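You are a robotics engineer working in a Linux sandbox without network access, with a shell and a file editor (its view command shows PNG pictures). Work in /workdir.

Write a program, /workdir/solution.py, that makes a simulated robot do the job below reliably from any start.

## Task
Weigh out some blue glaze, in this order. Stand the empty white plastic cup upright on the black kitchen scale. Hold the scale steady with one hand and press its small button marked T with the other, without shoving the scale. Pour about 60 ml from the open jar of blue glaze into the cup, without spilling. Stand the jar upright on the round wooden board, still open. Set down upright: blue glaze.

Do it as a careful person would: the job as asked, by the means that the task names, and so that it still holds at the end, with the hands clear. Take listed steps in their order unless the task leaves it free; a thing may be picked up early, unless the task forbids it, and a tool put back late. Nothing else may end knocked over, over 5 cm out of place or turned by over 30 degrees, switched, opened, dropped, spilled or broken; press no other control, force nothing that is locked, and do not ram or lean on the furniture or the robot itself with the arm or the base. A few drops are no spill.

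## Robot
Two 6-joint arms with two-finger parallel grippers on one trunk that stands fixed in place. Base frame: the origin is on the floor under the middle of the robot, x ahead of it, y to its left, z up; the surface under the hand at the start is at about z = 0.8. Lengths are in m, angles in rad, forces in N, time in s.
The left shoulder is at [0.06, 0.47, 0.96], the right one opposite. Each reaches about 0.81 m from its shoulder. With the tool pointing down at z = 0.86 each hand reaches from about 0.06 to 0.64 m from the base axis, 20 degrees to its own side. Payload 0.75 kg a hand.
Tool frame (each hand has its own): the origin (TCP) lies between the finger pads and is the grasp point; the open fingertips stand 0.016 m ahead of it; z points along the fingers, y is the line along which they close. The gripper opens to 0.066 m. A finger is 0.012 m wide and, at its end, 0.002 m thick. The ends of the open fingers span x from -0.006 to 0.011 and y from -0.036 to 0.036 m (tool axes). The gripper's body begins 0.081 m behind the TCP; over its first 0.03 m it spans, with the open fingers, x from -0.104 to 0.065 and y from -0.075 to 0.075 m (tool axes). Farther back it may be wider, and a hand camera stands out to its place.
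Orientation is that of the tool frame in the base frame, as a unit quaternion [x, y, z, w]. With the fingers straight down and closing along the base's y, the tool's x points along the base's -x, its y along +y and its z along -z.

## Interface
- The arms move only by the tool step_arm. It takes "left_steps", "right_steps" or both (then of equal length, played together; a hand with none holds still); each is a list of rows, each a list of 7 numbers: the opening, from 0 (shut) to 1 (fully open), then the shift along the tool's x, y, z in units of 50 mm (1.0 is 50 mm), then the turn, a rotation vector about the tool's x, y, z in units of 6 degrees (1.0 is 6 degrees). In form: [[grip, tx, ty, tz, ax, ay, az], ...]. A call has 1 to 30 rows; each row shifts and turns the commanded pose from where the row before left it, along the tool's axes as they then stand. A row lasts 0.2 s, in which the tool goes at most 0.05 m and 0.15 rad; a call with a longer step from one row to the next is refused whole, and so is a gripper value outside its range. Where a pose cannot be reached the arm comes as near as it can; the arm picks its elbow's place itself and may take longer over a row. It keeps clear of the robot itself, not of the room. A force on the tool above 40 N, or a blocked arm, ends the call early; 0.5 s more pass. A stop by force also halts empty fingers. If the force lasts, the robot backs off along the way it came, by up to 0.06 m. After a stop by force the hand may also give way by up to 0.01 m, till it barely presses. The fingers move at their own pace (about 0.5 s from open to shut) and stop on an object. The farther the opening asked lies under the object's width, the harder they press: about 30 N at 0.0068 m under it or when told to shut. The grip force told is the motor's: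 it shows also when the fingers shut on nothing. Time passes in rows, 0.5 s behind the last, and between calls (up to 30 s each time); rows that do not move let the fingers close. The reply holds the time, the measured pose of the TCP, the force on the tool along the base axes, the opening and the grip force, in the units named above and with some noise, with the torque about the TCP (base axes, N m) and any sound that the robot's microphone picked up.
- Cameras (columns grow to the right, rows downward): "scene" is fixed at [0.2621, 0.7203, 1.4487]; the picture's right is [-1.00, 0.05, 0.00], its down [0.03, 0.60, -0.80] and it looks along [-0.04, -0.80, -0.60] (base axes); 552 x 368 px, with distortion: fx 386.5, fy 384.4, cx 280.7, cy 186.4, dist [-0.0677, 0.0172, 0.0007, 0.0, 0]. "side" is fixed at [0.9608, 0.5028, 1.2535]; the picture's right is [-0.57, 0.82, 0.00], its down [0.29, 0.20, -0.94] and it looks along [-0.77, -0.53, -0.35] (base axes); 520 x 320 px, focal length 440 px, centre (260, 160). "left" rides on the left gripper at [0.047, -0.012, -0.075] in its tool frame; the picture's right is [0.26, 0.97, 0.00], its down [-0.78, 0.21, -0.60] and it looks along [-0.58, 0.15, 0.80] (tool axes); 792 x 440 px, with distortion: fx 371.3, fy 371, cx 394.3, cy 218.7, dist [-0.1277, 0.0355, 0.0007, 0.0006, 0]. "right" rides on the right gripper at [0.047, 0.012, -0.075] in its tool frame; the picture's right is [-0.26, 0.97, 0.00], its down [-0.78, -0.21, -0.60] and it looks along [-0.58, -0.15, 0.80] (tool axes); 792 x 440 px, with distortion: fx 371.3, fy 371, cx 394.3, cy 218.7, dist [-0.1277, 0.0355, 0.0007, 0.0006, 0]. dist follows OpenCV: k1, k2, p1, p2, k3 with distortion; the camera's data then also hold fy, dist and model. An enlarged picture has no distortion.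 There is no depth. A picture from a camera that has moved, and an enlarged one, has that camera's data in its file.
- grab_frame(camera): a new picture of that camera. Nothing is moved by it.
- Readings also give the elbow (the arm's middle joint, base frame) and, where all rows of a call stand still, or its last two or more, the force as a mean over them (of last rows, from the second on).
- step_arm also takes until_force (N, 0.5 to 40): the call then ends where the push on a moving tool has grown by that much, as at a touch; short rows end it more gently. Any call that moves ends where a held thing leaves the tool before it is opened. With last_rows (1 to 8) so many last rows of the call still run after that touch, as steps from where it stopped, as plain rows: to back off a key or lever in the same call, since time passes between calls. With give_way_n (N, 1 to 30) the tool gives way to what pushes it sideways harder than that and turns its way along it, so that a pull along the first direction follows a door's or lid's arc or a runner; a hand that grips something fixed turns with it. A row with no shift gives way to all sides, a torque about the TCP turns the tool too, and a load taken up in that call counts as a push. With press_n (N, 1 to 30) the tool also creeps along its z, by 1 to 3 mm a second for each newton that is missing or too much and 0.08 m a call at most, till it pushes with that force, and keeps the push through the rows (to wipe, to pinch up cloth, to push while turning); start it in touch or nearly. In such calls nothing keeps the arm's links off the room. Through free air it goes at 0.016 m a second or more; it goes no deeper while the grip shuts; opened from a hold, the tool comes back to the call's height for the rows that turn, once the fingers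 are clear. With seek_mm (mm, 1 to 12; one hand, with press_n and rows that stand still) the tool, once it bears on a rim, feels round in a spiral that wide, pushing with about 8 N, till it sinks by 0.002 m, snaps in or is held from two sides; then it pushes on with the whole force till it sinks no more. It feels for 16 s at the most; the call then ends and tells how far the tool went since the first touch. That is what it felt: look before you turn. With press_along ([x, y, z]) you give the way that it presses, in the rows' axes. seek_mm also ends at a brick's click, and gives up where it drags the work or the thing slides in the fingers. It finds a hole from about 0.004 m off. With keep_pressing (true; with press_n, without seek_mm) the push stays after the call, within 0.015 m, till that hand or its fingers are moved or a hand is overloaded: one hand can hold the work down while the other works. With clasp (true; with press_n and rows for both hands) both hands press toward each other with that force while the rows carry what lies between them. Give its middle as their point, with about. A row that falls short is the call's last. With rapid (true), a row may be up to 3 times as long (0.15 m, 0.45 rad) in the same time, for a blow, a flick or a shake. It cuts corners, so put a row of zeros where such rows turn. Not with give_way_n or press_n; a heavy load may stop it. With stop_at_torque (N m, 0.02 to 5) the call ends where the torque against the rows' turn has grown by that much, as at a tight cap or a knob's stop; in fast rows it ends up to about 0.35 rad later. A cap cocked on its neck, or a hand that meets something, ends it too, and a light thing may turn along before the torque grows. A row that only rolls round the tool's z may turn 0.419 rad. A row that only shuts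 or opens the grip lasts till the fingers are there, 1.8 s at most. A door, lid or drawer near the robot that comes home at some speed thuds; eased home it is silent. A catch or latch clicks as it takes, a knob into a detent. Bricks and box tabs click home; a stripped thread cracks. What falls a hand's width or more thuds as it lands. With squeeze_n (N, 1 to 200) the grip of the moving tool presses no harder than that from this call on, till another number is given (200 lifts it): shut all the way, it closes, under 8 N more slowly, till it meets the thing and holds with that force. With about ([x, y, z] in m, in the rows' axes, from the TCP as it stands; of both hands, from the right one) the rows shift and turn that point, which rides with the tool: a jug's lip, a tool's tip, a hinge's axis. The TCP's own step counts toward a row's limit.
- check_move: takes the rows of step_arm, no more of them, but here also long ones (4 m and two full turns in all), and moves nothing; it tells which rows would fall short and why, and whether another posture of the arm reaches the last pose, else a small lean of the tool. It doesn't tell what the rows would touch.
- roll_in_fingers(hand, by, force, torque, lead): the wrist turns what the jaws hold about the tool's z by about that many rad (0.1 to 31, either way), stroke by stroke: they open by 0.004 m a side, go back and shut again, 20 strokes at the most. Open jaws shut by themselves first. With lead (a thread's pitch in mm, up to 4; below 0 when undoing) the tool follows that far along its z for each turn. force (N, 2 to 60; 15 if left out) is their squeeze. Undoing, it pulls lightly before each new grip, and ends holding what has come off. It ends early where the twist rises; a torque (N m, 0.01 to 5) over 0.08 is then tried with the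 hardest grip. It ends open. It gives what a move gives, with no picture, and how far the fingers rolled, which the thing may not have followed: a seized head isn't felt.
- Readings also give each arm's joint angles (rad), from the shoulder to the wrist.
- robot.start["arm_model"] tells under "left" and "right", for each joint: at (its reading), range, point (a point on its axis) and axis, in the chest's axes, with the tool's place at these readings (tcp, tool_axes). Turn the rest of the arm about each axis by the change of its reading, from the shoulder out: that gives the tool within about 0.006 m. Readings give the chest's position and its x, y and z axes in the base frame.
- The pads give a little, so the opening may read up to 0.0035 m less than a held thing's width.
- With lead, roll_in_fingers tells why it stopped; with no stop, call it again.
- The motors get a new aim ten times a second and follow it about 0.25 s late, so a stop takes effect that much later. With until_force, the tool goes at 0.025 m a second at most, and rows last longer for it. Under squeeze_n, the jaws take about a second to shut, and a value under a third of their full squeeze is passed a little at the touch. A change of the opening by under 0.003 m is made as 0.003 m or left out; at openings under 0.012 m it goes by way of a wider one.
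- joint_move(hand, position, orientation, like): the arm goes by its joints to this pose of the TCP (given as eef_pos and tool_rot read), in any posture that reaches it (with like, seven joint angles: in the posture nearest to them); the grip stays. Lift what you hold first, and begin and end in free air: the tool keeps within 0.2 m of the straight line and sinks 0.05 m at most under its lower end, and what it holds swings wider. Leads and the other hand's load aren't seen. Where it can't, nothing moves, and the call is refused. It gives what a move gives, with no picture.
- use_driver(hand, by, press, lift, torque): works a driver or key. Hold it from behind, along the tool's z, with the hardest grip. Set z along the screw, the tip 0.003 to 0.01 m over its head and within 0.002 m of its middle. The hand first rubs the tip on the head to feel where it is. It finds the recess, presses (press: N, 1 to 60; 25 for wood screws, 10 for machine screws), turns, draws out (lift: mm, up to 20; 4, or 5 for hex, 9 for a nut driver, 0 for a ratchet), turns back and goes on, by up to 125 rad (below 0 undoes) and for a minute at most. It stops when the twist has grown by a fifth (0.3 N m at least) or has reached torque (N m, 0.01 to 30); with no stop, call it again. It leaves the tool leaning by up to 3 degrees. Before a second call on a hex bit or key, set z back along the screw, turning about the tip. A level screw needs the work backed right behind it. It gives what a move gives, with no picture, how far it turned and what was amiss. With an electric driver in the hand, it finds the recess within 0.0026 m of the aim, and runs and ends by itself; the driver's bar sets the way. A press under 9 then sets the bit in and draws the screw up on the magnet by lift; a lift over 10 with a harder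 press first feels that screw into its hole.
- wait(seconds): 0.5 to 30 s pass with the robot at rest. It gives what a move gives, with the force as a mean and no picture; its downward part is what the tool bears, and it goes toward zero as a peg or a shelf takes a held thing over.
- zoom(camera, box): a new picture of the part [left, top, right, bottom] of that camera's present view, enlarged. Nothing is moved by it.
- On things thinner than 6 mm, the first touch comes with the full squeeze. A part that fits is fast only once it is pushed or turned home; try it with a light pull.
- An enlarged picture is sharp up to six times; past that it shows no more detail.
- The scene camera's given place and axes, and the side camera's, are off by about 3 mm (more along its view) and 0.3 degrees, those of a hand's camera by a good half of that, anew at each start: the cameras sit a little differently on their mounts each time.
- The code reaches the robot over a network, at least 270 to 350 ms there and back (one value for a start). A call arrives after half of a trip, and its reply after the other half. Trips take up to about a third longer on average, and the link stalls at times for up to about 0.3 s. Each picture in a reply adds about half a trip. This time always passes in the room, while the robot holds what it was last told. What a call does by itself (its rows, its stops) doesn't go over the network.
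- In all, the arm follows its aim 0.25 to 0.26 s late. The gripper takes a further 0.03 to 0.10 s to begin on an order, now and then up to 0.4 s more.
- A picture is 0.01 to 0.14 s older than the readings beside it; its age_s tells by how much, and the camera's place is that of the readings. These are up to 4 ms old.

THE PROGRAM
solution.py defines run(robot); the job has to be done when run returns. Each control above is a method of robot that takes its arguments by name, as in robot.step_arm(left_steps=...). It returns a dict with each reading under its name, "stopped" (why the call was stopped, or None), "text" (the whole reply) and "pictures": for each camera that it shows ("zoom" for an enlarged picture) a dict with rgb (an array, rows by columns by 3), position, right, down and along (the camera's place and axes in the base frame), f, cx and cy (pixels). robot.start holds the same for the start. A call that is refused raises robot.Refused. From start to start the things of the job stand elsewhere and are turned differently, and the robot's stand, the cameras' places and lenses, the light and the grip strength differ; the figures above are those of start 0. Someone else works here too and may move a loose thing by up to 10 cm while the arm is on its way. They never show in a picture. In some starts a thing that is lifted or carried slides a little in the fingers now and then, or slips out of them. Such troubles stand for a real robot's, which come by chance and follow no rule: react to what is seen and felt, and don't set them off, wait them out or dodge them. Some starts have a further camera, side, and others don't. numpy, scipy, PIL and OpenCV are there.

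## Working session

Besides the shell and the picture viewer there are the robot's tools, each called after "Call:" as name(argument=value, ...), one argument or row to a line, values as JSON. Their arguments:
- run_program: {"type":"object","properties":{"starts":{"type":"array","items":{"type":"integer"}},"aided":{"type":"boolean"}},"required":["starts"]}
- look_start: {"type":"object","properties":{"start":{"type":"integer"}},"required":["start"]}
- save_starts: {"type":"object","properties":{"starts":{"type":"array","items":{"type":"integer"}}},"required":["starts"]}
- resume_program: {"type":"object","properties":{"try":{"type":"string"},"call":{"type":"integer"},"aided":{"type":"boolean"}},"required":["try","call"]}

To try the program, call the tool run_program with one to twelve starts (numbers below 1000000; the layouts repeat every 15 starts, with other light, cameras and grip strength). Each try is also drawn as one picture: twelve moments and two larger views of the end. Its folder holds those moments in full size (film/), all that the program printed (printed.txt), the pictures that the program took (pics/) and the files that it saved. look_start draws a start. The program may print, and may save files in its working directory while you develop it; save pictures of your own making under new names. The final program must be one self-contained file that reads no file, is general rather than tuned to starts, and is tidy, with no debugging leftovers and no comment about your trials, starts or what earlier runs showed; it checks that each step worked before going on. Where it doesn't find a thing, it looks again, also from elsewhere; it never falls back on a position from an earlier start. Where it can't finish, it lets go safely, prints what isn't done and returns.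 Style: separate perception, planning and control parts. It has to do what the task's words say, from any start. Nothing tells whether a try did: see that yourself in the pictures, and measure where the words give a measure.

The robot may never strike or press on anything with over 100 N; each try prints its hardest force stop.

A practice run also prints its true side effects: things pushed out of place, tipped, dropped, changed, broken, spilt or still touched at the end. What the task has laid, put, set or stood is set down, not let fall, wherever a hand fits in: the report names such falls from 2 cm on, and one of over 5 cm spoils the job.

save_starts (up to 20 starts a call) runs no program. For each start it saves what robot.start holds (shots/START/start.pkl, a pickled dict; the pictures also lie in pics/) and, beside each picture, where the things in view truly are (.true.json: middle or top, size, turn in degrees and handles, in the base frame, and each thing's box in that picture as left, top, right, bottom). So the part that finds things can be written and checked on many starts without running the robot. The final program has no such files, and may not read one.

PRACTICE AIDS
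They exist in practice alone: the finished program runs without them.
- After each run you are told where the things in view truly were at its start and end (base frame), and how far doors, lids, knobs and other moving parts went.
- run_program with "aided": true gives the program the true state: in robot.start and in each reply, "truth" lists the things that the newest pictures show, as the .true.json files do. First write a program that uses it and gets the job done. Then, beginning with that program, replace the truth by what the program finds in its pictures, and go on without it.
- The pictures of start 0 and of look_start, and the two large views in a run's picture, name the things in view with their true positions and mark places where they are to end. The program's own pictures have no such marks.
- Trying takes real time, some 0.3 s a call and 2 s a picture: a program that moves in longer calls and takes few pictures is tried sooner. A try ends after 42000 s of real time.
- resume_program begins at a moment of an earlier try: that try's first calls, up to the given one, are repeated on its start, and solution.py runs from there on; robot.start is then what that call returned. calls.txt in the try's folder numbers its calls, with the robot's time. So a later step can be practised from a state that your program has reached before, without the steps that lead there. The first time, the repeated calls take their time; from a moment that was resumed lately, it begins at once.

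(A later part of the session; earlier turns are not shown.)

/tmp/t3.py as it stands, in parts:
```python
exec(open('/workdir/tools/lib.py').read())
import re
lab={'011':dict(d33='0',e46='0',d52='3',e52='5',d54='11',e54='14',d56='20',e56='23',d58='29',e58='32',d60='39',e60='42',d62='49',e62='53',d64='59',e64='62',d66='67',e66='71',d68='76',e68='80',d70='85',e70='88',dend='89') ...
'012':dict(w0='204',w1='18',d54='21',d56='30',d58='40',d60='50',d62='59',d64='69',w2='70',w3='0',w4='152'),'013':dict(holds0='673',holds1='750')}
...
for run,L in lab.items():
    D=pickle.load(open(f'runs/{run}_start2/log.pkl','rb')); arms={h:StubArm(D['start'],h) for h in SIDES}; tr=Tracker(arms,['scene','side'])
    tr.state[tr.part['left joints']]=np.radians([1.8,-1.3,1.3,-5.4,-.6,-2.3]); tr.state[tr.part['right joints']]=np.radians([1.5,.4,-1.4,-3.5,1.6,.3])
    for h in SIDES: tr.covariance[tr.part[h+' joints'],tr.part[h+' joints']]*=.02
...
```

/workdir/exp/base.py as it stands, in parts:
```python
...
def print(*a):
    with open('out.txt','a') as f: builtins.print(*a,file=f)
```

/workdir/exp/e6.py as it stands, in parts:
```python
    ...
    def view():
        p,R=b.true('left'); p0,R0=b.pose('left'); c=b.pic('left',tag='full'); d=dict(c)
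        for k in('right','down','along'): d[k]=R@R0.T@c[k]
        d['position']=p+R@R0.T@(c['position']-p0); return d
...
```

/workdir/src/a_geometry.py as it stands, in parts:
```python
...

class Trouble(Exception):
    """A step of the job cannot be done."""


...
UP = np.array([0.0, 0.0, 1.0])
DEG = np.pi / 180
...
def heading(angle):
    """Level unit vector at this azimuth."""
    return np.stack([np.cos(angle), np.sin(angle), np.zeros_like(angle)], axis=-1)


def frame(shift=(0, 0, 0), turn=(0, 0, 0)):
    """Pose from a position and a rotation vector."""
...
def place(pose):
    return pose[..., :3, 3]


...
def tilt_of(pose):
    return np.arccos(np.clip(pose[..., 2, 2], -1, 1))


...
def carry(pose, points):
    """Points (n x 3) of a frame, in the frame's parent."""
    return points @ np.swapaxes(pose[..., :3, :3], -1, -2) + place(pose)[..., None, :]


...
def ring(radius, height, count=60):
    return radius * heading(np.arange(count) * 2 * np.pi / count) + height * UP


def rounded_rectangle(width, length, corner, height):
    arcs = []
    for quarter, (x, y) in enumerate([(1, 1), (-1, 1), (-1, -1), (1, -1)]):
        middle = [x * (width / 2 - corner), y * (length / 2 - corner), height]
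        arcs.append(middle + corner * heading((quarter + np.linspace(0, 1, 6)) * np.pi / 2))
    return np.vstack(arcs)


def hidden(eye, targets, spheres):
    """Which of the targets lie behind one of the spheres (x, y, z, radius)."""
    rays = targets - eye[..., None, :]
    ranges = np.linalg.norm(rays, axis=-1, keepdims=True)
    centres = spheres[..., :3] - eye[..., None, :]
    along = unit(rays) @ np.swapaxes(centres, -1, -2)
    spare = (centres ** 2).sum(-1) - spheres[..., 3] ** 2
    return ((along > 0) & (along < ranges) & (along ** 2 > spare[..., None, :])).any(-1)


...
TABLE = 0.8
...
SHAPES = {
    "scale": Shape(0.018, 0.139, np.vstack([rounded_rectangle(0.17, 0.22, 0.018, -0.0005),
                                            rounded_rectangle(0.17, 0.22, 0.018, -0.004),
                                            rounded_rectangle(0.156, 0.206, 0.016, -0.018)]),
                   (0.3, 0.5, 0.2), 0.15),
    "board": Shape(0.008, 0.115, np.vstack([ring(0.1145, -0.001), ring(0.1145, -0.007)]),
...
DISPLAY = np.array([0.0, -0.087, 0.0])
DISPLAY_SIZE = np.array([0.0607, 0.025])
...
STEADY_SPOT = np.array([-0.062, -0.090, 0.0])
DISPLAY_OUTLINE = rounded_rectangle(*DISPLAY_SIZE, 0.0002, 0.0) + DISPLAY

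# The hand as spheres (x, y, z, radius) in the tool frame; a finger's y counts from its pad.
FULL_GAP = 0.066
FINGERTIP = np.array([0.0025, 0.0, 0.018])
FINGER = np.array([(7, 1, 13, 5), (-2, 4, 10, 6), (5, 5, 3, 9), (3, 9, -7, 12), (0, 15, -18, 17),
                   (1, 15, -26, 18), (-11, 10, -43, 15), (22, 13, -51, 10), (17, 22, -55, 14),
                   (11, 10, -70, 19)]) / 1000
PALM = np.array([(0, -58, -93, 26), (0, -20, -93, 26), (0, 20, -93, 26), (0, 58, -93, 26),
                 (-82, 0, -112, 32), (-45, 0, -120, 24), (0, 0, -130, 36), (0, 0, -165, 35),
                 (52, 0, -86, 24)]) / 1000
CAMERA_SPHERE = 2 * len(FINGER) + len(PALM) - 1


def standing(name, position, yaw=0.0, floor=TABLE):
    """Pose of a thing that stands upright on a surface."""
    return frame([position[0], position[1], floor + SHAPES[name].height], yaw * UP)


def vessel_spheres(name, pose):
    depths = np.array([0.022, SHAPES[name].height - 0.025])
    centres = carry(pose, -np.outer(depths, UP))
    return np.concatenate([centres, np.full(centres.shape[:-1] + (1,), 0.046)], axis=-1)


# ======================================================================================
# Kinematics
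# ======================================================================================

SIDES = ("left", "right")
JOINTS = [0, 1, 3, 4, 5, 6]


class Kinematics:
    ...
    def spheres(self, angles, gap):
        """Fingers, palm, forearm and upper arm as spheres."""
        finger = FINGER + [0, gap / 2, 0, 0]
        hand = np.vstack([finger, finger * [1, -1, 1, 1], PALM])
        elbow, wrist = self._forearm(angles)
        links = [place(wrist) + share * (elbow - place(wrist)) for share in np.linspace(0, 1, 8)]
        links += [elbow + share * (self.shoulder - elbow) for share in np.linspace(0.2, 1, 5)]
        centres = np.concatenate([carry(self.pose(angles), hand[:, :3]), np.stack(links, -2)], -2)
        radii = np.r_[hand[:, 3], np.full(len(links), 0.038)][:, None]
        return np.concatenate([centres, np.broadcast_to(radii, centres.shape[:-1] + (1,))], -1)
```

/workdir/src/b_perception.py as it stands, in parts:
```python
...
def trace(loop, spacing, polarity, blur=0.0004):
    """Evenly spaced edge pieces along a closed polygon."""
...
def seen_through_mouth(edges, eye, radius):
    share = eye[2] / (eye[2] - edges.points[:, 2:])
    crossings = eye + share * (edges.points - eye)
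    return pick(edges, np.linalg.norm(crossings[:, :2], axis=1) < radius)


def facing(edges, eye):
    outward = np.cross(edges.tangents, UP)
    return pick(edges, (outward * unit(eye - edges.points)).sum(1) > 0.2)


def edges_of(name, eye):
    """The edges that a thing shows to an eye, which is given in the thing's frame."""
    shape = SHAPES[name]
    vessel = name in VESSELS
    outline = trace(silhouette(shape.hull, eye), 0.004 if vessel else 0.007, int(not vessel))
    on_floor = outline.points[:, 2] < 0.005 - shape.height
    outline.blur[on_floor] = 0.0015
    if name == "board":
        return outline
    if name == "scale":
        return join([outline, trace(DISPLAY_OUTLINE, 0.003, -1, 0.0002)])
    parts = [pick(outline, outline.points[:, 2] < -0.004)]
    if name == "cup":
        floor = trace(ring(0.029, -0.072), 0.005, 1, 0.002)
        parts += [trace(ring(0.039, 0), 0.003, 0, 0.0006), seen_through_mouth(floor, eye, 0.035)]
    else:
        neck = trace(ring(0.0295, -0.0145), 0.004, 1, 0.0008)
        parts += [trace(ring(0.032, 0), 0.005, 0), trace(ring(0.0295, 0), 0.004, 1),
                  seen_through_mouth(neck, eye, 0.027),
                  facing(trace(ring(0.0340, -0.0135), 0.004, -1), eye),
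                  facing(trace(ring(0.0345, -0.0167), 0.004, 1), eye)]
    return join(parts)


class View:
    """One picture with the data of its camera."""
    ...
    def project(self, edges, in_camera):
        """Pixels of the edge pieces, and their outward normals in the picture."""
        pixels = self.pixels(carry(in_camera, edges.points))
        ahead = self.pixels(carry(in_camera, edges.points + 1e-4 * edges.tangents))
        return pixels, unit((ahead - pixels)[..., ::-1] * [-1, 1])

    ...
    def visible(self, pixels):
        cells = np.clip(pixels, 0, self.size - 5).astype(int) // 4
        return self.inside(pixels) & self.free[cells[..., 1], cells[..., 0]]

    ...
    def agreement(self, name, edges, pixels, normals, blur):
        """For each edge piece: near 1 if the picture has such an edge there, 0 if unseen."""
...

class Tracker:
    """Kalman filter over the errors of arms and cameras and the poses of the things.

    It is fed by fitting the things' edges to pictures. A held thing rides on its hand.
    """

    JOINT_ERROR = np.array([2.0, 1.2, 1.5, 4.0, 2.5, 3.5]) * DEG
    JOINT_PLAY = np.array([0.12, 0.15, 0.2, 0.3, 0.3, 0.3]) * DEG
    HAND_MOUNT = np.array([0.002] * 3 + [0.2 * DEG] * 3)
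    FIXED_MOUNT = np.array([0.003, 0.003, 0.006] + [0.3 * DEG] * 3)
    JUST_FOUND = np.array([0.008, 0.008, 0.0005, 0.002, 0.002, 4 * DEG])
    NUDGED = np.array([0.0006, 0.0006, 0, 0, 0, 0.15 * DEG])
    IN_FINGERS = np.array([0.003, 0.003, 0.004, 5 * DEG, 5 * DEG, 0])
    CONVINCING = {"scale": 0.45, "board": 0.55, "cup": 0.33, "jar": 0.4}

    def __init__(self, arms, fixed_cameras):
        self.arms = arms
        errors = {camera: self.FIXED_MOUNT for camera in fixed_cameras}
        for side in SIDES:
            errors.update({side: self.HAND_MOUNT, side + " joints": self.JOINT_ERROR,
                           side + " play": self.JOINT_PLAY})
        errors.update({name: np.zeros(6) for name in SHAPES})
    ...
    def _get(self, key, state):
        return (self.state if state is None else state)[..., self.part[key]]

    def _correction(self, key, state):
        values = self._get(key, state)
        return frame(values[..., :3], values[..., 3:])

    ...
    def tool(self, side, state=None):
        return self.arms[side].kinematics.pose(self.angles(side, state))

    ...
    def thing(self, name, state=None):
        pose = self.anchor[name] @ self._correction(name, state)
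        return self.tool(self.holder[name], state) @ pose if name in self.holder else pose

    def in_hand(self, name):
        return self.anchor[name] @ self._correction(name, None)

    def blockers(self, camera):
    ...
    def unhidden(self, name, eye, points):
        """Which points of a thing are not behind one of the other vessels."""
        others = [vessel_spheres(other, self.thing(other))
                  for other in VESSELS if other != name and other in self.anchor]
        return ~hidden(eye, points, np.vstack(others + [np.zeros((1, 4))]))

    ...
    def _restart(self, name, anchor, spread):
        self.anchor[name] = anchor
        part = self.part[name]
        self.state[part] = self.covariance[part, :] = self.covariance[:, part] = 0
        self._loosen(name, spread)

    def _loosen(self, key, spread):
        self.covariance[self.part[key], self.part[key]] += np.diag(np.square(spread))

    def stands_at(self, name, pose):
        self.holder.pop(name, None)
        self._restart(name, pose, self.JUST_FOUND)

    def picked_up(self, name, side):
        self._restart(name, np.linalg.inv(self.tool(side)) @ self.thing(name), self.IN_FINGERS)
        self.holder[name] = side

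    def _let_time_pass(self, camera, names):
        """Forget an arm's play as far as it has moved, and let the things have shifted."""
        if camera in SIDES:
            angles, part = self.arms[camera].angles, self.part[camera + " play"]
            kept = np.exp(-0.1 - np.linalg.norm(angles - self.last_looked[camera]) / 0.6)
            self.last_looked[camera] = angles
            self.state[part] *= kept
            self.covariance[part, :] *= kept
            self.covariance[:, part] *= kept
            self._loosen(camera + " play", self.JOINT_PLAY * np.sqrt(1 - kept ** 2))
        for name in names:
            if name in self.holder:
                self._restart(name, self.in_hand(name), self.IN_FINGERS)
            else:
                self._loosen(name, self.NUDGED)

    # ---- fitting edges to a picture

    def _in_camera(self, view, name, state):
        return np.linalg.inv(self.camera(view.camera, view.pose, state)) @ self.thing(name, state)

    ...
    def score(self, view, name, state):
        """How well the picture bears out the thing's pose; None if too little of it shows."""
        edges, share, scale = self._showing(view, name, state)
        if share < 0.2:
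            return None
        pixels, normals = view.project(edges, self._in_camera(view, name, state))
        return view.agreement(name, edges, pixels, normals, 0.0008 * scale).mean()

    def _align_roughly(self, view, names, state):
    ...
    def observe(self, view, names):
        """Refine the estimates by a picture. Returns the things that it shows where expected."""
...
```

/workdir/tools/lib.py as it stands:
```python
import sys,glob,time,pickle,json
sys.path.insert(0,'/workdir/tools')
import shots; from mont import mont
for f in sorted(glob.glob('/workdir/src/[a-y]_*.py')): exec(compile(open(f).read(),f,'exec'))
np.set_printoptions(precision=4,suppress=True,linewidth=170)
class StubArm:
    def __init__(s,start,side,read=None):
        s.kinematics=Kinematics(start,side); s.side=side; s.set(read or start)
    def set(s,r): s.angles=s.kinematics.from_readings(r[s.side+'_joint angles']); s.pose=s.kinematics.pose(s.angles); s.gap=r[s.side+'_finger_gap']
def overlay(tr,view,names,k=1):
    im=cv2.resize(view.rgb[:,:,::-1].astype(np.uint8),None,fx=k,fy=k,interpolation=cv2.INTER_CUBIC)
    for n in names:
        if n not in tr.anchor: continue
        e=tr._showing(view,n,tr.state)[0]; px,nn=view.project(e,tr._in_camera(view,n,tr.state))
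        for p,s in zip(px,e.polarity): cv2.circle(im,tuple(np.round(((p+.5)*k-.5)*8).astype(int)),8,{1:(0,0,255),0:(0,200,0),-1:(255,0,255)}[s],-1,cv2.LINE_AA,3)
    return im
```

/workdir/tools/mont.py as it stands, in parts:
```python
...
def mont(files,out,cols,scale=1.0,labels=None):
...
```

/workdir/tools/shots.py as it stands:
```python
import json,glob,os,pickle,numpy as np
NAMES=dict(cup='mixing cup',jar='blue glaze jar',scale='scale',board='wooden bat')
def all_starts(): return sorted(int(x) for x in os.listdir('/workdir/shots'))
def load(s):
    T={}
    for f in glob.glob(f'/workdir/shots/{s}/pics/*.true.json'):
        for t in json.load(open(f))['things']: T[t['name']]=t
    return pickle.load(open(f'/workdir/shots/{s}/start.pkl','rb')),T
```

```bash
cd /workdir && python3 - <<'E'
p='src/a_geometry.py'; s=open(p).read()
s=s.replace('''class Trouble(Exception):
    """A step of the job cannot be done."""
''','''class Trouble(Exception):
    """A step of the job did not work; it may be tried again."""
''')
s=s.replace('''def hidden(eye, targets, spheres):''','''def with_radius(centres, radius):
    radii = np.broadcast_to(radius, centres.shape[:-1])
    return np.concatenate([centres, radii[..., None]], axis=-1)


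def apart(spheres, others):
    """Least distance between two sets of spheres (x, y, z, radius)."""
    ours, theirs = spheres[..., :, None, :], others[..., None, :, :]
    distances = np.linalg.norm(ours[..., :3] - theirs[..., :3], axis=-1)
    return (distances - ours[..., 3] - theirs[..., 3]).min((-2, -1))


def hidden(eye, targets, spheres):''')
s=s.replace('''    """Which of the targets lie behind one of the spheres (x, y, z, radius)."""''','''    """Which of the targets lie behind one of the spheres."""''')
a=s.index('def standing('); b=s.index('# ====',a)
s=s[:a]+'''def standing(name, position, yaw=0.0, floor=TABLE):
    """Pose of a thing that stands upright on a surface."""
    top = [position[0], position[1], floor + SHAPES[name].height]
    return frame(top, np.multiply.outer(yaw, UP))


def foot_of(name, pose):
    return carry(pose, -SHAPES[name].height * UP[None])[..., 0, :]


def vessel_spheres(name, pose):
    """Three rings of spheres that fill a vessel."""
    depths = np.linspace(0.014, SHAPES[name].height - 0.014, 3)
    centres = np.vstack([ring(SHAPES[name].radius - 0.018, -depth, 6) for depth in depths])
    return with_radius(carry(pose, centres), 0.021)


'''+s[b:]
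s=s.replace('''        radii = np.r_[hand[:, 3], np.full(len(links), 0.038)][:, None]
        return np.concatenate([centres, np.broadcast_to(radii, centres.shape[:-1] + (1,))], -1)''','''        return with_radius(centres, np.r_[hand[:, 3], np.full(len(links), 0.038)])''')
s=s.replace('''DISPLAY_OUTLINE = rounded_rectangle(*DISPLAY_SIZE, 0.0002, 0.0) + DISPLAY
''','''DISPLAY_OUTLINE = rounded_rectangle(*DISPLAY_SIZE, 0.0002, 0.0) + DISPLAY

# The display's digits, in cells of 1.5 mm.
DIGITS = """
........ ....-... ...--... ...-.... ........ ........ ...--... .------. ...--... ...--...
.-+##+-. ..+##-.. .-####-. .-###+-. ...-##-. .######. .-####-. +######- .+####-. .-###+-.
.+#++#+. .####-.. -##--##. -##-+##. ...+##+. -#+----. .+#--##. -----##- -#+--##. -##-+#+.
-#+..+#- -+.+#-.. -+-..+#- -+-..##. ..-#+#+. -#+..... -#+..-.. ....-#+. -#+..+#- +#+..+#-
-#+..+#- ...+#-.. .....##. ....-#+. ..#+-#-. -#+++-.. +#----.. ....+#.. -#+.-##. +#-..+#-
-#-..+#- ...+#-.. ....+#+. ..-##+-. .++.-#-. -#####+. +#+###+. ...-#-.. .-####-. -#+..##-
-#-..+#- ...+#-.. ..-+#+.. ..-+##-. -#-.-#-. -+-..+#- +#+.-##- ...##... -##-+#+. .+#####-
-#-..+#- ...+#-.. .-##-... .....+#- ##+-+#+- .....+#- +#-..+#- ..-#+... +#-..+#- ..-+-+#-
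-#+..+#. ...+#-.. .##-.... ++-..+#- +######+ -+-..+#- -#+..+#- ..+#-... +#-..+#- .--..+#.
.+#--#+. .--##+-- +##++++- -#+-+##. ....-#-. -#+-+##. .##--##. ..##.... -#+--##- -##-+#+.
.-+##+.. -######- +######- .+####-. ....-#-. .+###+-. .-+##+-. ..#+.... .+####-. .-###+..
...--... ........ ........ ...--... ........ ....-... ........ ........ ....-... ...-....
"""
DIGIT_CELL, DIGIT_PITCH, NUMBER_MIDDLE = 0.0015, 0.012, np.array([-0.0096, 0.0022, 0.0])
''')
open(p,'w').write(s)

p='src/b_perception.py'; s=open(p).read()
s=s.replace('''class Tracker:
''','''def read_display(view, in_camera):
    """The grams that the scale shows, from 0 to 99, or None where they cannot be read."""
    cells = np.array([[[".-+#".index(c) for c in digit] for digit in line.split()]
                      for line in DIGITS.strip().splitlines()], np.float32)
    glyphs = [cv2.resize(cells[:, digit], None, fx=3, fy=3) for digit in range(10)]
    across, up = np.meshgrid(np.arange(-14.5, 15), -np.arange(-20.5, 21))
    window = np.stack([across, up, 0 * up], axis=-1) * DIGIT_CELL / 3 + DISPLAY + NUMBER_MIDDLE
    grey = view.grey("scale")

    def ink_at(slot):
        pixels = view.pixels(carry(in_camera, window + [slot * DIGIT_PITCH, 0, 0]))
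        patch = map_coordinates(grey, [pixels[..., 1], pixels[..., 0]], order=1)
        return -cv2.GaussianBlur(patch, (0, 0), 1)

    def digit_at(slot):
        ink = ink_at(slot)
        fits = [cv2.matchTemplate(ink, glyph, cv2.TM_CCOEFF_NORMED).max() for glyph in glyphs]
        second, best = np.sort(fits)[-2:]
        return int(np.argmax(fits)) if best > 0.82 and 1 - second > 1.5 * (1 - best) else None

    tens, ones = digit_at(-0.5), digit_at(0.5)
    if tens and ones is not None:
        return 10 * tens + ones
    blank_before = ink_at(-1)[8:-8, 8:-8].std() < 0.3 * ink_at(0).std()
    return digit_at(0) if blank_before else None


class Tracker:
''')
s=s.replace('''        return view.agreement(name, edges, pixels, normals, 0.0008 * scale).mean()
''','''        agreement = view.agreement(name, edges, pixels, normals, 0.0008 * scale)
        weights = (normals @ heading(np.arange(6) * np.pi / 6)[:, :2].T) ** 4
        by_direction = agreement @ weights / (weights.sum(0) + 1)
        return (by_direction.mean() + by_direction.min()) / 2
''')
open(p,'w').write(s)
E
cat > /tmp/t10.py <<'E'
exec(open('/workdir/tools/lib.py').read())
src=open('/tmp/t3.py').read(); exec(src[src.index('lab='):src.index('out=[]')])
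for run,L in lab.items():
    D=pickle.load(open(f'runs/{run}_start2/log.pkl','rb')); arms={h:StubArm(D['start'],h) for h in SIDES}; tr=Tracker(arms,['scene','side'])
    tr.state[tr.part['left joints']]=np.radians([1.8,-1.3,1.3,-5.4,-.6,-2.3]); tr.state[tr.part['right joints']]=np.radians([1.5,.4,-1.4,-3.5,1.6,.3])
    for h in SIDES: tr.covariance[tr.part[h+' joints'],tr.part[h+' joints']]*=.02
    tr.stands_at('scale',standing('scale',[.373,-.032],-91*DEG))
    for l in D['log']:
        if l['tag'] not in L: continue
        for a in arms.values(): a.set(l['read'])
        v=View(l['cam'],l['pic']); t=time.time(); ok=tr.observe(v,['scale'])
        print(L[l['tag']],read_display(v,tr._in_camera(v,'scale',tr.state)),round(tr.score(v,'scale',tr.state),2),round(time.time()-t,2),end='; ')
E
python3 /tmp/t10.py
```

```text
0 0 0.86 0.22; 0 0 0.86 0.14; 3 3 0.86 0.15; 5 5 0.86 0.14; 11 11 0.86 0.15; 14 14 0.86 0.14; 20 20 0.87 0.14; 23 23 0.88 0.15; 29 29 0.88 0.14; 32 32 0.88 0.14; 39 39 0.88 0.14; 42 42 0.88 0.14; 49 49 0.88 0.14; 53 53 0.88 0.14; 59 59 0.88 0.14; 62 62 0.88 0.14; 67 67 0.88 0.14; 71 71 0.88 0.13; 76 76 0.88 0.13; 80 80 0.88 0.13; 85 85 0.88 0.13; 88 88 0.88 0.12; 89 89 0.88 0.13; 204 None 0.83 0.16; 18 18 0.81 0.12; 21 21 0.81 0.13; 30 30 0.82 0.13; 40 40 0.84 0.12; 50 50 0.84 0.12; 59 59 0.84 0.13; 69 69 0.84 0.12; 70 70 0.84 0.12; 0 0 0.86 0.13; 152 None 0.87 0.13; 673 None 0.72 0.16; 750 None 0.83 0.08; 
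```

```bash
cd /workdir && cat > /tmp/t11.py <<'E'
exec(open('/workdir/tools/lib.py').read())
D=pickle.load(open(f'runs/013_start2/log.pkl','rb')); arms={h:StubArm(D['start'],h) for h in SIDES}; tr=Tracker(arms,['scene','side'])
Tracker.CONVINCING=dict.fromkeys(SHAPES,.15)
tr.state[tr.part['left joints']]=np.radians([1.8,-1.3,1.3,-5.4,-.6,-2.3]); tr.state[tr.part['right joints']]=np.radians([1.5,.4,-1.4,-3.5,1.6,.3])
for h in SIDES: tr.covariance[tr.part[h+' joints'],tr.part[h+' joints']]*=.02
ims=[];tags=[]
for l in D['log']:
    n=l['tag'][:3]
    if n not in VESSELS or l['cam'] not in SIDES: continue
    for a in arms.values(): a.set(l['read'])
    t=l['truth'][shots.NAMES[n]]
    if l['tag'][3:]=='9': tr.stands_at(n,standing(n,t['centre']))
    if l['tag'][3:]=='shut': tr.picked_up(n,l['cam'])
    v=View(l['cam'],l['pic']); t0=time.time(); ok=tr.observe(v,[n]); P=tr.thing(n)
    print(l['tag'],ok,round(tr.score(v,n,tr.state) or -1,2),round(time.time()-t0,2),1000*(carry(P,-UP[None]*SHAPES[n].height/2)[0]-t['centre']),round(tilt_of(P)/DEG,1),t['tilt'])
    if l['tag'][3:] in('9','3','lift'): ims.append(overlay(tr,v,[n])); tags.append(l['tag'])
mont(ims,'view/a.png',2,1,tags)
E
python3 /tmp/t11.py
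```

```text
cup9 ['cup'] 0.84 0.14 [-2.3244  1.8012 -0.4766] 0.0 0
cup5 ['cup'] 0.86 0.12 [-2.9124  1.7188 -0.498 ] 0.0 0
cup3 ['cup'] 0.81 0.11 [-3.337   1.8124 -0.5109] 0.0 0
cup0 ['cup'] 0.76 0.11 [-3.6136  1.2272 -0.5062] 0.0 0
cupshut ['cup'] 0.58 0.12 [-0.7019 -0.5684 -3.6603] 3.8 0
cuplift ['cup'] 0.47 0.13 [ 0.388  -1.6998 -5.7363] 5.3 1
cuppan ['cup'] 0.45 0.11 [ 2.8684 -4.0799 -2.5681] 6.4 1
cupleft ['cup'] 0.55 0.11 [-8.9491  4.3822 66.4006] 2.1 0
jar9 ['jar'] 0.69 0.14 [1.7541 0.331  0.4738] 0.0 0
jar5 ['jar'] 0.68 0.11 [2.0999 0.4459 0.4606] 0.0 0
jar3 ['jar'] 0.68 0.12 [2.281  0.5771 0.4568] 0.0 0
jar0 ['jar'] 0.74 0.13 [2.2417 0.5426 0.4888] 0.0 0
jarshut ['jar'] 0.66 0.13 [ 3.023   2.9715 -1.8169] 2.6 1
jarlift ['jar'] 0.72 0.13 [3.9919 2.5492 0.677 ] 4.1 0
jarboard ['jar'] 0.61 0.14 [5.9057 4.7495 1.3966] 7.9 1
jarleft ['jar'] 0.26 0.14 [-10.0931   0.4475  46.6964] 9.7 0
```

View /workdir/view/a.png

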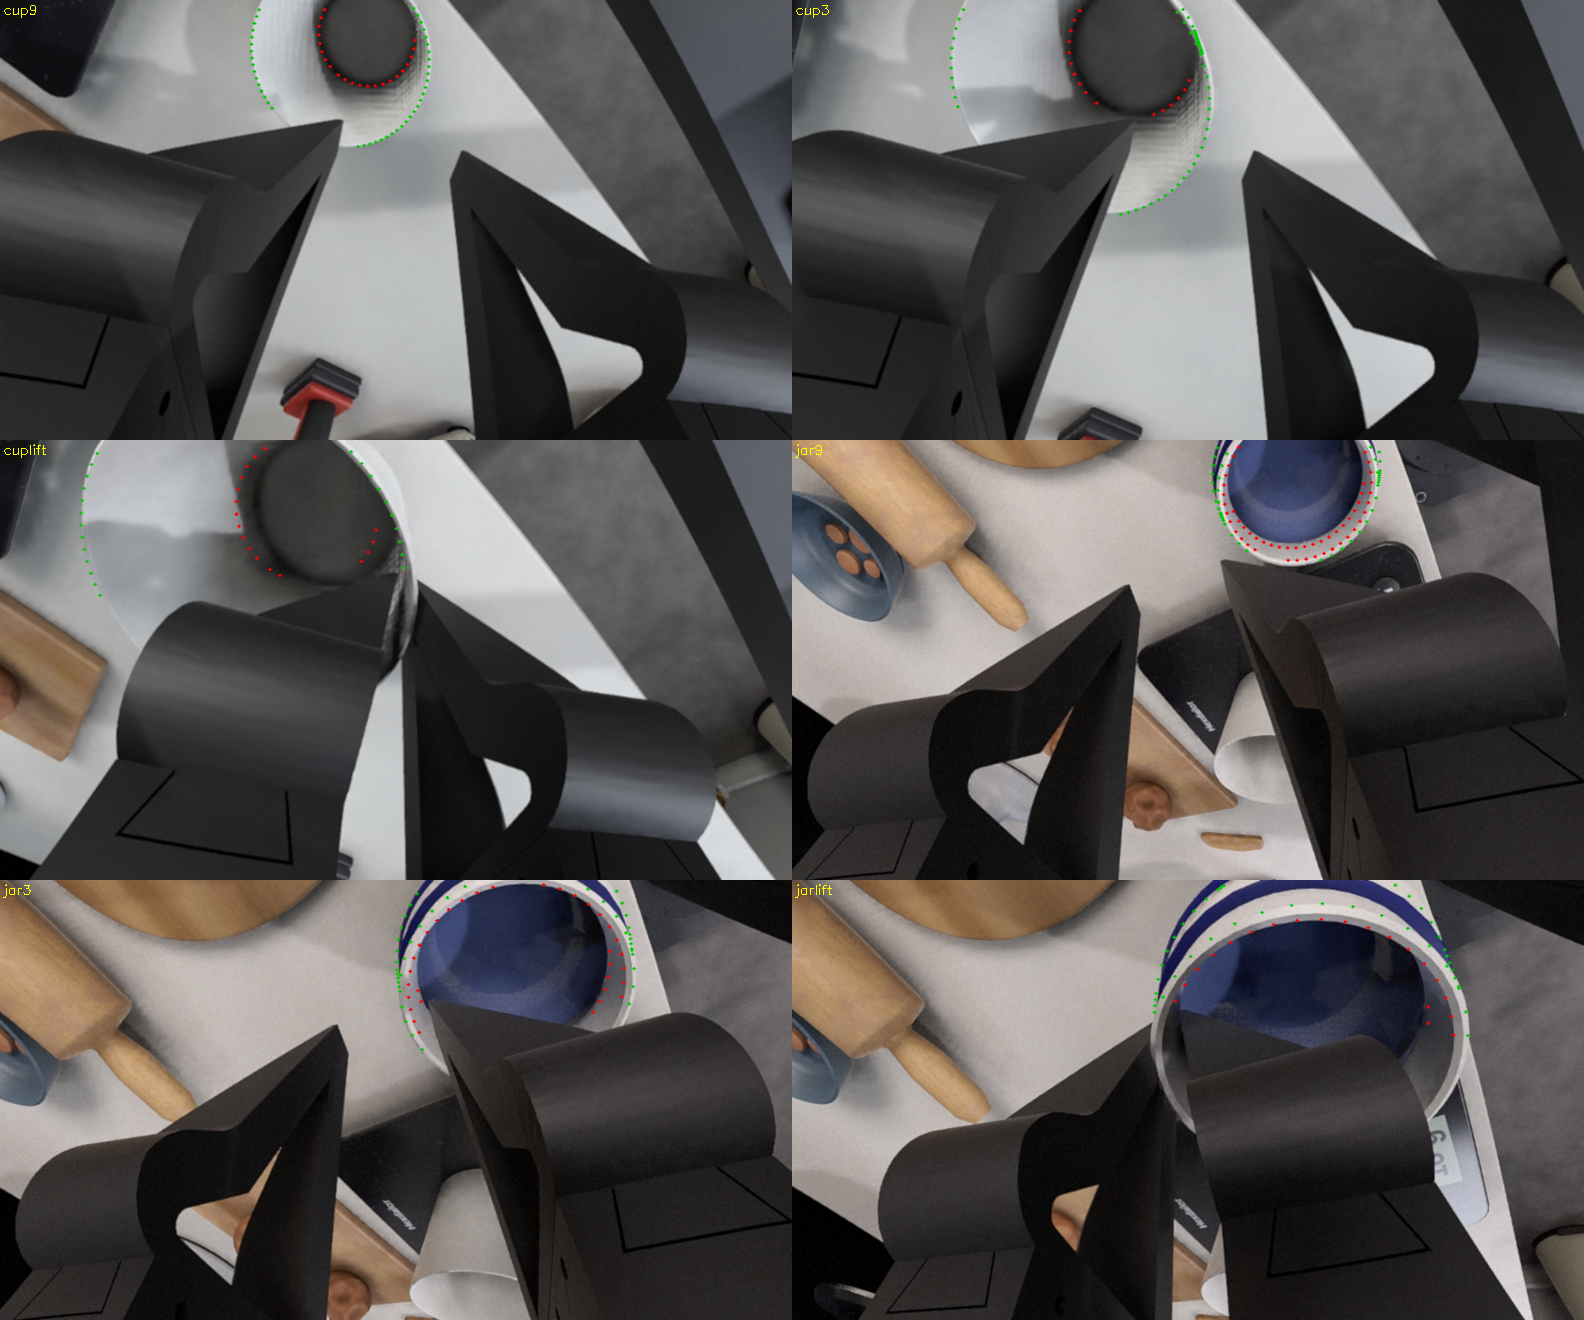

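```bash
cd /workdir && cat > /tmp/t12.py <<'E'
exec(open('/workdir/tools/lib.py').read())
Tracker.CONVINCING=dict.fromkeys(SHAPES,.15)
data={'cup':[],'jar':[]}
for run in ('013_start2','004_start2','004_start8','004_start9'):
    D=pickle.load(open(f'runs/{run}/log.pkl','rb')); arms={h:StubArm(D['start'],h) for h in SIDES}; tr=Tracker(arms,['scene','side'])
    if run[:3]=='013':
        tr.state[tr.part['left joints']]=np.radians([1.8,-1.3,1.3,-5.4,-.6,-2.3]); tr.state[tr.part['right joints']]=np.radians([1.5,.4,-1.4,-3.5,1.6,.3])
        for h in SIDES: tr.covariance[tr.part[h+' joints'],tr.part[h+' joints']]*=.02
    for l in D['log']:
        if not(l['tag']=='cal' or l['tag'] in [n+k for n in VESSELS for k in '9530']) or l['cam'] not in SIDES: continue
        for a in arms.values(): a.set(l['read'])
        for n in SHAPES:
            t=l['truth'][shots.NAMES[n]]; P=standing(n,t['centre'],t.get('yaw',0)*DEG,floor=t['foot_top_z'][0] if n in VESSELS else TABLE)
            if n not in tr.anchor or np.linalg.norm(place(tr.anchor[n]-P))>.003: tr._restart(n,P,Tracker.JUST_FOUND/8)
        v=View(l['cam'],l['pic']); ok=tr.observe(v,list(SHAPES))
        print(run[-1],l['tag'],l['cam'][0],[round(tr.score(v,n,tr.state) or -1,2) for n in SHAPES],end='; ')
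        for n in VESSELS:
            if n in ok and tr.score(v,n,tr.state)>.45: data[n].append((v,tr._in_camera(v,n,tr.state)))
    print('\n',[np.round(tr._get(h+' joints',None)/DEG,1) for h in SIDES])
def scan(n,radii,depths,mode):
    out=np.zeros((len(depths),len(radii)))
    for i,z in enumerate(depths):
        for j,r in enumerate(radii):
            tot=cnt=0
            for v,inc in data[n]:
                if inc[2,3]>.3: continue
                eye=place(np.linalg.inv(inc)); e=trace(ring(r/1e3,-z/1e3),.003,1)
                if mode=='in': e=seen_through_mouth(e,eye,SHAPES[n].rim-.002)
                if mode=='out': e=facing(e,eye)
                if not len(e.points): continue
                px,nn=v.project(e,inc); tot+=v.agreement(n,e,px,nn,1.).sum(); cnt+=v.visible(px).sum()
            out[i,j]=tot/max(cnt,1)
    print(n,mode,'r',radii)
    for z,row in zip(depths,out): print(z,(row*100).round().astype(int))
print({n:[round(i[2,3],2) for v,i in d] for n,d in data.items()})
scan('jar',np.arange(26,34,.5),[-1,0,1],'all'); scan('jar',np.arange(26,32,.5),[12,14,16,18,20,22,24],'in')
scan('cup',np.arange(36,42,.5),[-1,0,1],'all'); scan('cup',np.arange(24,32,1),[68,70,72,74,76],'in')
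E
python3 /tmp/t12.py
```

```text
2 cup9 l [-1, -1, np.float64(0.85), -1]; 2 cup5 l [-1, -1, np.float64(0.87), -1]; 2 cup3 l [-1, -1, np.float64(0.81), -1]; 2 cup0 l [-1, -1, np.float64(0.75), -1]; 2 jar9 r [-1, -1, np.float64(0.81), np.float64(0.67)]; 2 jar5 r [-1, np.float64(0.46), np.float64(0.53), np.float64(0.65)]; 2 jar3 r [-1, np.float64(0.41), np.float64(0.73), np.float64(0.66)]; 2 jar0 r [-1, np.float64(0.41), -1, np.float64(0.74)]; 
 [array([ 1.9, -1.3,  1.3, -5.5, -0.7, -2.3]), array([ 1.6,  0.4, -1.3, -3.4,  1.7,  0.3])]
2 cal l [np.float64(0.91), -1, np.float64(0.66), -1]; 2 cal l [np.float64(0.92), np.float64(0.76), -1, np.float64(0.66)]; 2 cal l [np.float64(0.74), np.float64(0.76), -1, -1]; 2 cal l [np.float64(0.88), np.float64(0.73), -1, np.float64(0.55)]; 2 cal l [np.float64(0.9), np.float64(0.72), -1, np.float64(0.46)]; 2 cal l [np.float64(0.85), np.float64(0.76), -1, np.float64(0.4)]; 2 cal l [np.float64(0.92), np.float64(0.62), np.float64(0.81), np.float64(0.62)]; 2 cal l [np.float64(0.9), -1, -1, -1]; 2 cal l [np.float64(0.88), -1, np.float64(0.63), np.float64(0.67)]; 2 cal l [np.float64(0.93), np.float64(0.75), -1, -1]; 2 cal l [np.float64(0.92), np.float64(0.76), -1, np.float64(0.56)]; 2 cal l [np.float64(0.64), np.float64(0.45), np.float64(0.72), np.float64(0.53)]; 2 cal r [np.float64(0.92), np.float64(0.66), np.float64(0.85), np.float64(0.65)]; 2 cal r [np.float64(0.89), np.float64(0.72), -1, np.float64(0.72)]; 2 cal r [np.float64(0.92), -1, -1, -1]; 2 cal r [np.float64(0.79), -1, -1, np.float64(0.64)]; 2 cal r [np.float64(0.79), -1, np.float64(0.63), -1]; 2 cal r [np.float64(0.86), -1, np.float64(0.47), -1]; 2 cal r [np.float64(0.8), np.float64(0.35), -1, np.float64(0.78)]; 2 cal r [np.float64(0.9), -1, np.float64(0.52), np.float64(0.68)]; 2 cal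 r [np.float64(0.91), np.float64(0.74), -1, -1]; 2 cal r [np.float64(0.9), np.float64(0.3), np.float64(0.65), np.float64(0.6)]; 2 cal r [np.float64(0.92), -1, -1, -1]; 2 cal r [np.float64(0.91), -1, -1, -1]; 2 cal r [np.float64(0.83), -1, np.float64(0.63), np.float64(0.6)]; 
 [array([ 1.6, -0.6,  0.5, -5. , -0.4, -2.5]), array([ 1.3,  0.2, -0.4, -3.6,  0.7,  0.1])]
8 cal l [np.float64(0.89), -1, -1, -1]; 8 cal l [np.float64(0.86), -1, np.float64(0.72), np.float64(0.54)]; 8 cal l [np.float64(0.89), np.float64(0.73), np.float64(0.67), np.float64(0.53)]; 8 cal l [np.float64(0.89), np.float64(0.64), np.float64(0.85), np.float64(0.33)]; 8 cal l [np.float64(0.78), np.float64(0.61), -1, np.float64(0.39)]; 8 cal l [np.float64(0.83), np.float64(0.67), -1, np.float64(0.42)]; 8 cal l [np.float64(0.86), np.float64(0.62), np.float64(0.73), np.float64(0.51)]; 8 cal l [np.float64(0.87), np.float64(0.4), -1, -1]; 8 cal l [np.float64(0.9), -1, np.float64(0.66), np.float64(0.68)]; 8 cal l [np.float64(0.71), -1, -1, -1]; 8 cal l [np.float64(0.9), np.float64(0.61), -1, np.float64(0.42)]; 8 cal l [np.float64(0.9), np.float64(0.66), np.float64(0.72), np.float64(0.51)]; 8 cal l [np.float64(0.39), -1, -1, np.float64(0.51)]; 8 cal r [np.float64(0.87), np.float64(0.17), -1, -1]; 8 cal r [np.float64(0.88), np.float64(0.6), np.float64(0.59), np.float64(0.57)]; 8 cal r [np.float64(0.77), -1, np.float64(0.62), np.float64(0.64)]; 8 cal r [np.float64(0.86), -1, np.float64(0.52), np.float64(0.65)]; 8 cal r [np.float64(0.73), -1, np.float64(0.58), -1]; 8 cal r [np.float64(0.89), -1, np.float64(0.52), -1]; 8 cal r [np.float64(0.77), -1, np.float64(0.56), np.float64(0.69)]; 8 cal r [np.float64(0.87), -1, -1, -1]; 8 cal r [np.float64(0.92), np.float64(0.56), -1, np.float64(0.63)]; 8 cal r [np.float64(0.67),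 np.float64(0.36), -1, -1]; 8 cal r [np.float64(0.78), -1, np.float64(0.57), -1]; 8 cal r [np.float64(0.8), -1, np.float64(0.67), np.float64(0.68)]; 8 cal r [np.float64(0.51), -1, np.float64(0.38), -1]; 
 [array([ 0.5, -0.6,  0.5, -0.7,  0.1,  1.3]), array([-1.9, -0.8,  0.5,  4.2,  2. , -5.3])]
9 cal l [np.float64(0.9), -1, np.float64(0.66), np.float64(0.71)]; 9 cal l [np.float64(0.91), -1, np.float64(0.72), np.float64(0.54)]; 9 cal l [np.float64(0.91), np.float64(0.79), np.float64(0.69), -1]; 9 cal l [np.float64(0.77), np.float64(0.81), np.float64(0.71), -1]; 9 cal l [np.float64(0.89), np.float64(0.8), -1, np.float64(0.57)]; 9 cal l [np.float64(0.91), np.float64(0.7), -1, np.float64(0.59)]; 9 cal l [np.float64(0.86), np.float64(0.8), np.float64(0.71), np.float64(0.63)]; 9 cal l [np.float64(0.92), np.float64(0.61), np.float64(0.61), -1]; 9 cal l [np.float64(0.91), -1, np.float64(0.41), -1]; 9 cal l [np.float64(0.88), -1, -1, np.float64(0.59)]; 9 cal l [np.float64(0.93), np.float64(0.79), -1, -1]; 9 cal l [np.float64(0.92), np.float64(0.8), np.float64(0.72), -1]; 9 cal l [np.float64(0.63), np.float64(0.53), np.float64(0.63), np.float64(0.53)]; 9 cal r [np.float64(0.9), np.float64(0.73), -1, -1]; 9 cal r [np.float64(0.92), -1, np.float64(0.37), -1]; 9 cal r [np.float64(0.78), -1, np.float64(0.57), -1]; 9 cal r [np.float64(0.82), -1, np.float64(0.59), -1]; 9 cal r [np.float64(0.9), -1, np.float64(0.6), -1]; 9 cal r [np.float64(0.85), -1, np.float64(0.19), -1]; 9 cal r [np.float64(0.92), -1, np.float64(0.49), np.float64(0.69)]; 9 cal r [np.float64(0.9), np.float64(0.72), -1, -1]; 9 cal r [np.float64(0.92), -1, np.float64(0.75), np.float64(0.47)]; 9 cal r [np.float64(0.91), -1, np.float64(0.48), -1]; 9 cal r [np.float64(0.92), -1, np.float64(0.54), -1]; 9 cal r [np.float64(0.83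), -1, np.float64(0.55), -1]; 
 [array([ 3.1, -0.5,  0.3, -7.1,  1.5,  1.7]), array([ 0.3, -0. ,  0.1, -0.8,  0.6, -1.1])]
{'cup': [np.float64(0.16), np.float64(0.12), np.float64(0.11), np.float64(0.08), np.float64(0.25), np.float64(0.21), np.float64(0.2), np.float64(0.2), np.float64(0.18), np.float64(0.24), np.float64(0.12), np.float64(0.18), np.float64(0.4), np.float64(0.35), np.float64(0.25), np.float64(0.17), np.float64(0.41), np.float64(0.24), np.float64(0.2), np.float64(0.17), np.float64(0.16), np.float64(0.32), np.float64(0.19), np.float64(0.31), np.float64(0.39), np.float64(0.47), np.float64(0.43), np.float64(0.41), np.float64(0.43), np.float64(0.3), np.float64(0.37), np.float64(0.28), np.float64(0.21), np.float64(0.18), np.float64(0.16), np.float64(0.17), np.float64(0.2), np.float64(0.17), np.float64(0.13), np.float64(0.4), np.float64(0.38), np.float64(0.36), np.float64(0.26), np.float64(0.2), np.float64(0.24), np.float64(0.31), np.float64(0.38)], 'jar': [np.float64(0.15), np.float64(0.11), np.float64(0.1), np.float64(0.08), np.float64(0.29), np.float64(0.36), np.float64(0.31), np.float64(0.25), np.float64(0.17), np.float64(0.29), np.float64(0.38), np.float64(0.24), np.float64(0.19), np.float64(0.15), np.float64(0.17), np.float64(0.18), np.float64(0.22), np.float64(0.17), np.float64(0.33), np.float64(0.4), np.float64(0.41), np.float64(0.24), np.float64(0.38), np.float64(0.36), np.float64(0.27), np.float64(0.21), np.float64(0.21), np.float64(0.17), np.float64(0.34), np.float64(0.2), np.float64(0.19), np.float64(0.23), np.float64(0.37), np.float64(0.31), np.float64(0.37), np.float64(0.13), np.float64(0.41), np.float64(0.15), np.float64(0.2)]}
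jar all r [26.  26.5 27.  27.5 28.  28.5 29.  29.5 30.  30.5 31.  31.5 32.  32.5 33.  33.5]
-1 [  9  10  14  20  32  51  72  70  45  19  -1 -22 -35 -38 -29 -17]
0 [  6   8  12  22  37  59  78  85  71  42   6 -30 -54 -54 -43 -24]
1 [  9  12  18  28  42  54  67  75  67  40   8 -23 -45 -45 -36 -25]
jar in r [26.  26.5 27.  27.5 28.  28.5 29.  29.5 30.  30.5 31.  31.5]
12 [25 27 30 34 37 34 27 21 16 14 12 11]
14 [28 33 39 44 49 48 39 28 20 16 15 13]
16 [28 33 41 51 61 68 62 50 34 24 19 16]
18 [18 23 30 41 55 76 84 81 71 53 38 30]
20 [ 0  4 10 19 30 49 74 83 85 82 71 60]
22 [-4 -4 -2  3  9 18 38 56 65 72 75 71]
24 [-7 -4 -5 -3  1  4 17 31 46 52 58 61]
cup all r [36.  36.5 37.  37.5 38.  38.5 39.  39.5 40.  40.5 41.  41.5]
-1 [11 11 11 10  9  9  8 10 11  9  6  1]
0 [15 19 25 26 21 15 10  4  1 -3 -5 -7]
1 [ 22  28  31  31  26  18   8  -4 -13 -19 -16  -7]
cup in r [24 25 26 27 28 29 30 31]
68 [-71 -69 -44   1  57  82  83  76]
70 [-71 -80 -74 -39  36  81  89  80]
72 [-66 -80 -86 -73 -12  63  89  86]
74 [-58 -75 -85 -87 -55  26  74  86]
76 [-51 -66 -79 -87 -77 -20  45  73]
```

```bash
cd /workdir && python3 - <<'E'
p='src/b_perception.py'; s=open(p).read()
s=s.replace("ring(0.029, -0.072), 0.005, 1, 0.002)","ring(0.030, -0.072), 0.005, 1, 0.0015)")
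s=s.replace("trace(ring(0.039, 0), 0.003, 0, 0.0006)","trace(ring(0.039, 0), 0.003, 0, 0.0008)")
s=s.replace("ring(0.0295, -0.0145), 0.004, 1, 0.0008)","ring(0.0295, -0.019), 0.004, 1, 0.0006)")
s=s.replace("trace(ring(0.032, 0), 0.005, 0)","trace(ring(0.0322, 0), 0.005, 0)")
s=s.replace("    IN_FINGERS = np.array([0.003, 0.003, 0.004, 5 * DEG, 5 * DEG, 0])\n","    GRIPPED = np.array([0.0015, 0.0015, 0.0015, 1.5 * DEG, 1.5 * DEG, 1.5 * DEG])\n    SLID = np.array([0.0015, 0.0002, 0.002, 0.3 * DEG, 3 * DEG, 0.5 * DEG])\n")
s=s.replace('''        pose = self.anchor[name] @ self._correction(name, state)
        return self.tool(self.holder[name], state) @ pose if name in self.holder else pose

    def in_hand(self, name):
        return self.anchor[name] @ self._correction(name, None)
''','''        if name in self.holder:
            return self.tool(self.holder[name], state) @ self.in_hand(name, state)
        return self.anchor[name] @ self._correction(name, state)

    def in_hand(self, name, state=None):
        return self._correction(name, state) @ self.anchor[name]
''')
s=s.replace("@ self.thing(name), self.IN_FINGERS)","@ self.thing(name), self.GRIPPED)")
s=s.replace('''            if name in self.holder:
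                self._restart(name, self.in_hand(name), self.IN_FINGERS)
            else:
                self._loosen(name, self.NUDGED)
''','''            self._loosen(name, self.SLID if name in self.holder else self.NUDGED)
''')
s=s.replace('''        others = [vessel_spheres(other, self.thing(other))
''','''        others = [vessel_spheres(other, self.thing(other)) + [0, 0, 0, 0.002]
''')
open(p,'w').write(s)
E
python3 /tmp/t11.py | grep -v left
cat > /tmp/t13.py <<'E'
exec(open('/workdir/tools/lib.py').read())
D=pickle.load(open(f'runs/011_start2/log.pkl','rb')); arms={h:StubArm(D['start'],h) for h in SIDES}; tr=Tracker(arms,['scene','side'])
Tracker.CONVINCING=dict.fromkeys(SHAPES,.15)
tr.state[tr.part['left joints']]=np.radians([1.8,-1.3,1.3,-5.4,-.6,-2.3]); tr.state[tr.part['right joints']]=np.radians([1.5,.4,-1.4,-3.5,1.6,.3])
for h in SIDES: tr.covariance[tr.part[h+' joints'],tr.part[h+' joints']]*=.02
ims=[];tags=[]
d=heading(160*DEG); R=Rotation.from_rotvec(np.cross(UP,d)*12*DEG).as_matrix()@np.c_[np.cross(d,-UP),d,-UP]; G=np.eye(4); G[:3,:3]=R; G[:3,3]=-d*.0305-R[:,0]*.005
tr._restart('jar',np.linalg.inv(G),Tracker.GRIPPED); tr.holder['jar']='right'
tr.stands_at('scale',standing('scale',[.373,-.032],-91*DEG)); tr.stands_at('cup',standing('cup',[.392,-.032],floor=.818))
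for l in D['log']:
    if l['tag'][:1] not in ('r','c') or l['tag'] in('cend',) or int(l['tag'][1:])%6: continue
    for a in arms.values(): a.set(l['read'])
    t=l['truth']['blue glaze jar']
    v=View(l['cam'],l['pic']); t0=time.time(); ok=tr.observe(v,['jar','cup','scale']); P=tr.thing('jar')
    print(l['tag'],ok,[round(float(tr.score(v,n,tr.state) or -1),2) for n in('jar','cup','scale')],round(time.time()-t0,2),(1000*(carry(P,-UP[None]*.0415)[0]-t['centre'])).round(1),round(tilt_of(P)/DEG,1),t['tilt'],(1000*place(tr.thing('cup'))).round(1))
    if l['tag'][1:] in('42','66'): ims.append(overlay(tr,v,['jar','cup','scale'])); tags.append(l['tag'])
mont(ims,'view/a.png',2,1,tags)
E
python3 /tmp/t13.py
```

```text
cup9 ['cup'] 0.86 0.14 [-2.2806  1.923  -0.4805] 0.0 0
cup5 ['cup'] 0.86 0.11 [-2.7306  1.7778 -0.4998] 0.0 0
cup3 ['cup'] 0.82 0.11 [-3.0694  1.8967 -0.5119] 0.0 0
cup0 ['cup'] 0.76 0.11 [-3.1793  1.3596 -0.5094] 0.0 0
cupshut ['cup'] 0.64 0.11 [-1.7198  1.074  -1.8744] 2.8 0
cuplift ['cup'] 0.34 0.11 [ 0.6775  1.8683 -2.0761] 6.2 1
cuppan ['cup'] 0.23 0.11 [ 2.4266 -0.4801  0.8959] 6.2 1
jar9 ['jar'] 0.71 0.15 [1.7871 0.038  0.5002] 0.0 0
jar5 ['jar'] 0.64 0.12 [2.181  0.1153 0.5007] 0.0 0
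jar3 ['jar'] 0.65 0.11 [2.3427 0.1442 0.4971] 0.0 0
jar0 ['jar'] 0.77 0.13 [2.4763 0.5453 0.5113] 0.0 0
jarshut ['jar'] 0.66 0.12 [ 2.1751  3.2283 -0.8929] 3.1 1
jarlift ['jar'] 0.68 0.11 [ 2.2088  2.2678 -0.7935] 2.5 0
jarboard ['jar'] 0.65 0.12 [4.1287 1.7473 0.1482] 3.7 1
c36 ['jar', 'cup', 'scale'] [0.37, 0.64, 0.88] 0.37 [-0.9 -2.   2.3] 36.5 37 [388.6 -34.8 893. ]
r36 ['jar'] [0.63, -1.0, -1.0] 0.12 [ 1.8 -1.3  0.9] 36.6 37 [389.8 -34.2 893. ]
c42 ['jar', 'cup', 'scale'] [0.57, 0.63, 0.88] 0.27 [ 0.4 -1.7 -0.2] 43.0 43 [390.3 -34.9 893.1]
r42 ['jar'] [0.62, -1.0, -1.0] 0.13 [0.2 0.5 1. ] 43.2 43 [390.2 -35.  893.1]
c48 ['cup', 'scale'] [-1.0, 0.6, 0.89] 0.17 [ 0.8 -0.   0.9] 49.0 49 [390.2 -35.3 893.1]
r48 ['jar'] [0.62, -1.0, -1.0] 0.12 [0.4 1.1 2.7] 49.1 49 [390.2 -35.3 893.1]
c54 ['cup', 'scale'] [-1.0, 0.8, 0.88] 0.16 [0.6 1.  2.3] 55.2 55 [390.1 -35.4 893.1]
r54 ['jar'] [0.61, -1.0, -1.0] 0.12 [1.2 4.6 4. ] 55.6 55 [390.1 -35.5 893.1]
c60 ['cup', 'scale'] [-1.0, 0.79, 0.88] 0.14 [1.1 5.4 4.4] 61.1 61 [390.  -35.7 893.1]
r60 ['jar'] [0.56, -1.0, -1.0] 0.12 [0.7 5.5 4.6] 61.1 61 [390.  -35.7 893.1]
c66 ['cup', 'scale'] [-1.0, 0.8, 0.88] 0.14 [1.5 4.9 4.4] 67.0 67 [389.9 -35.8 893.1]
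r66 ['jar'] [0.62, -1.0, -1.0] 0.13 [1.6 5.2 4.6] 67.0 67 [389.9 -35.8 893.1]
```

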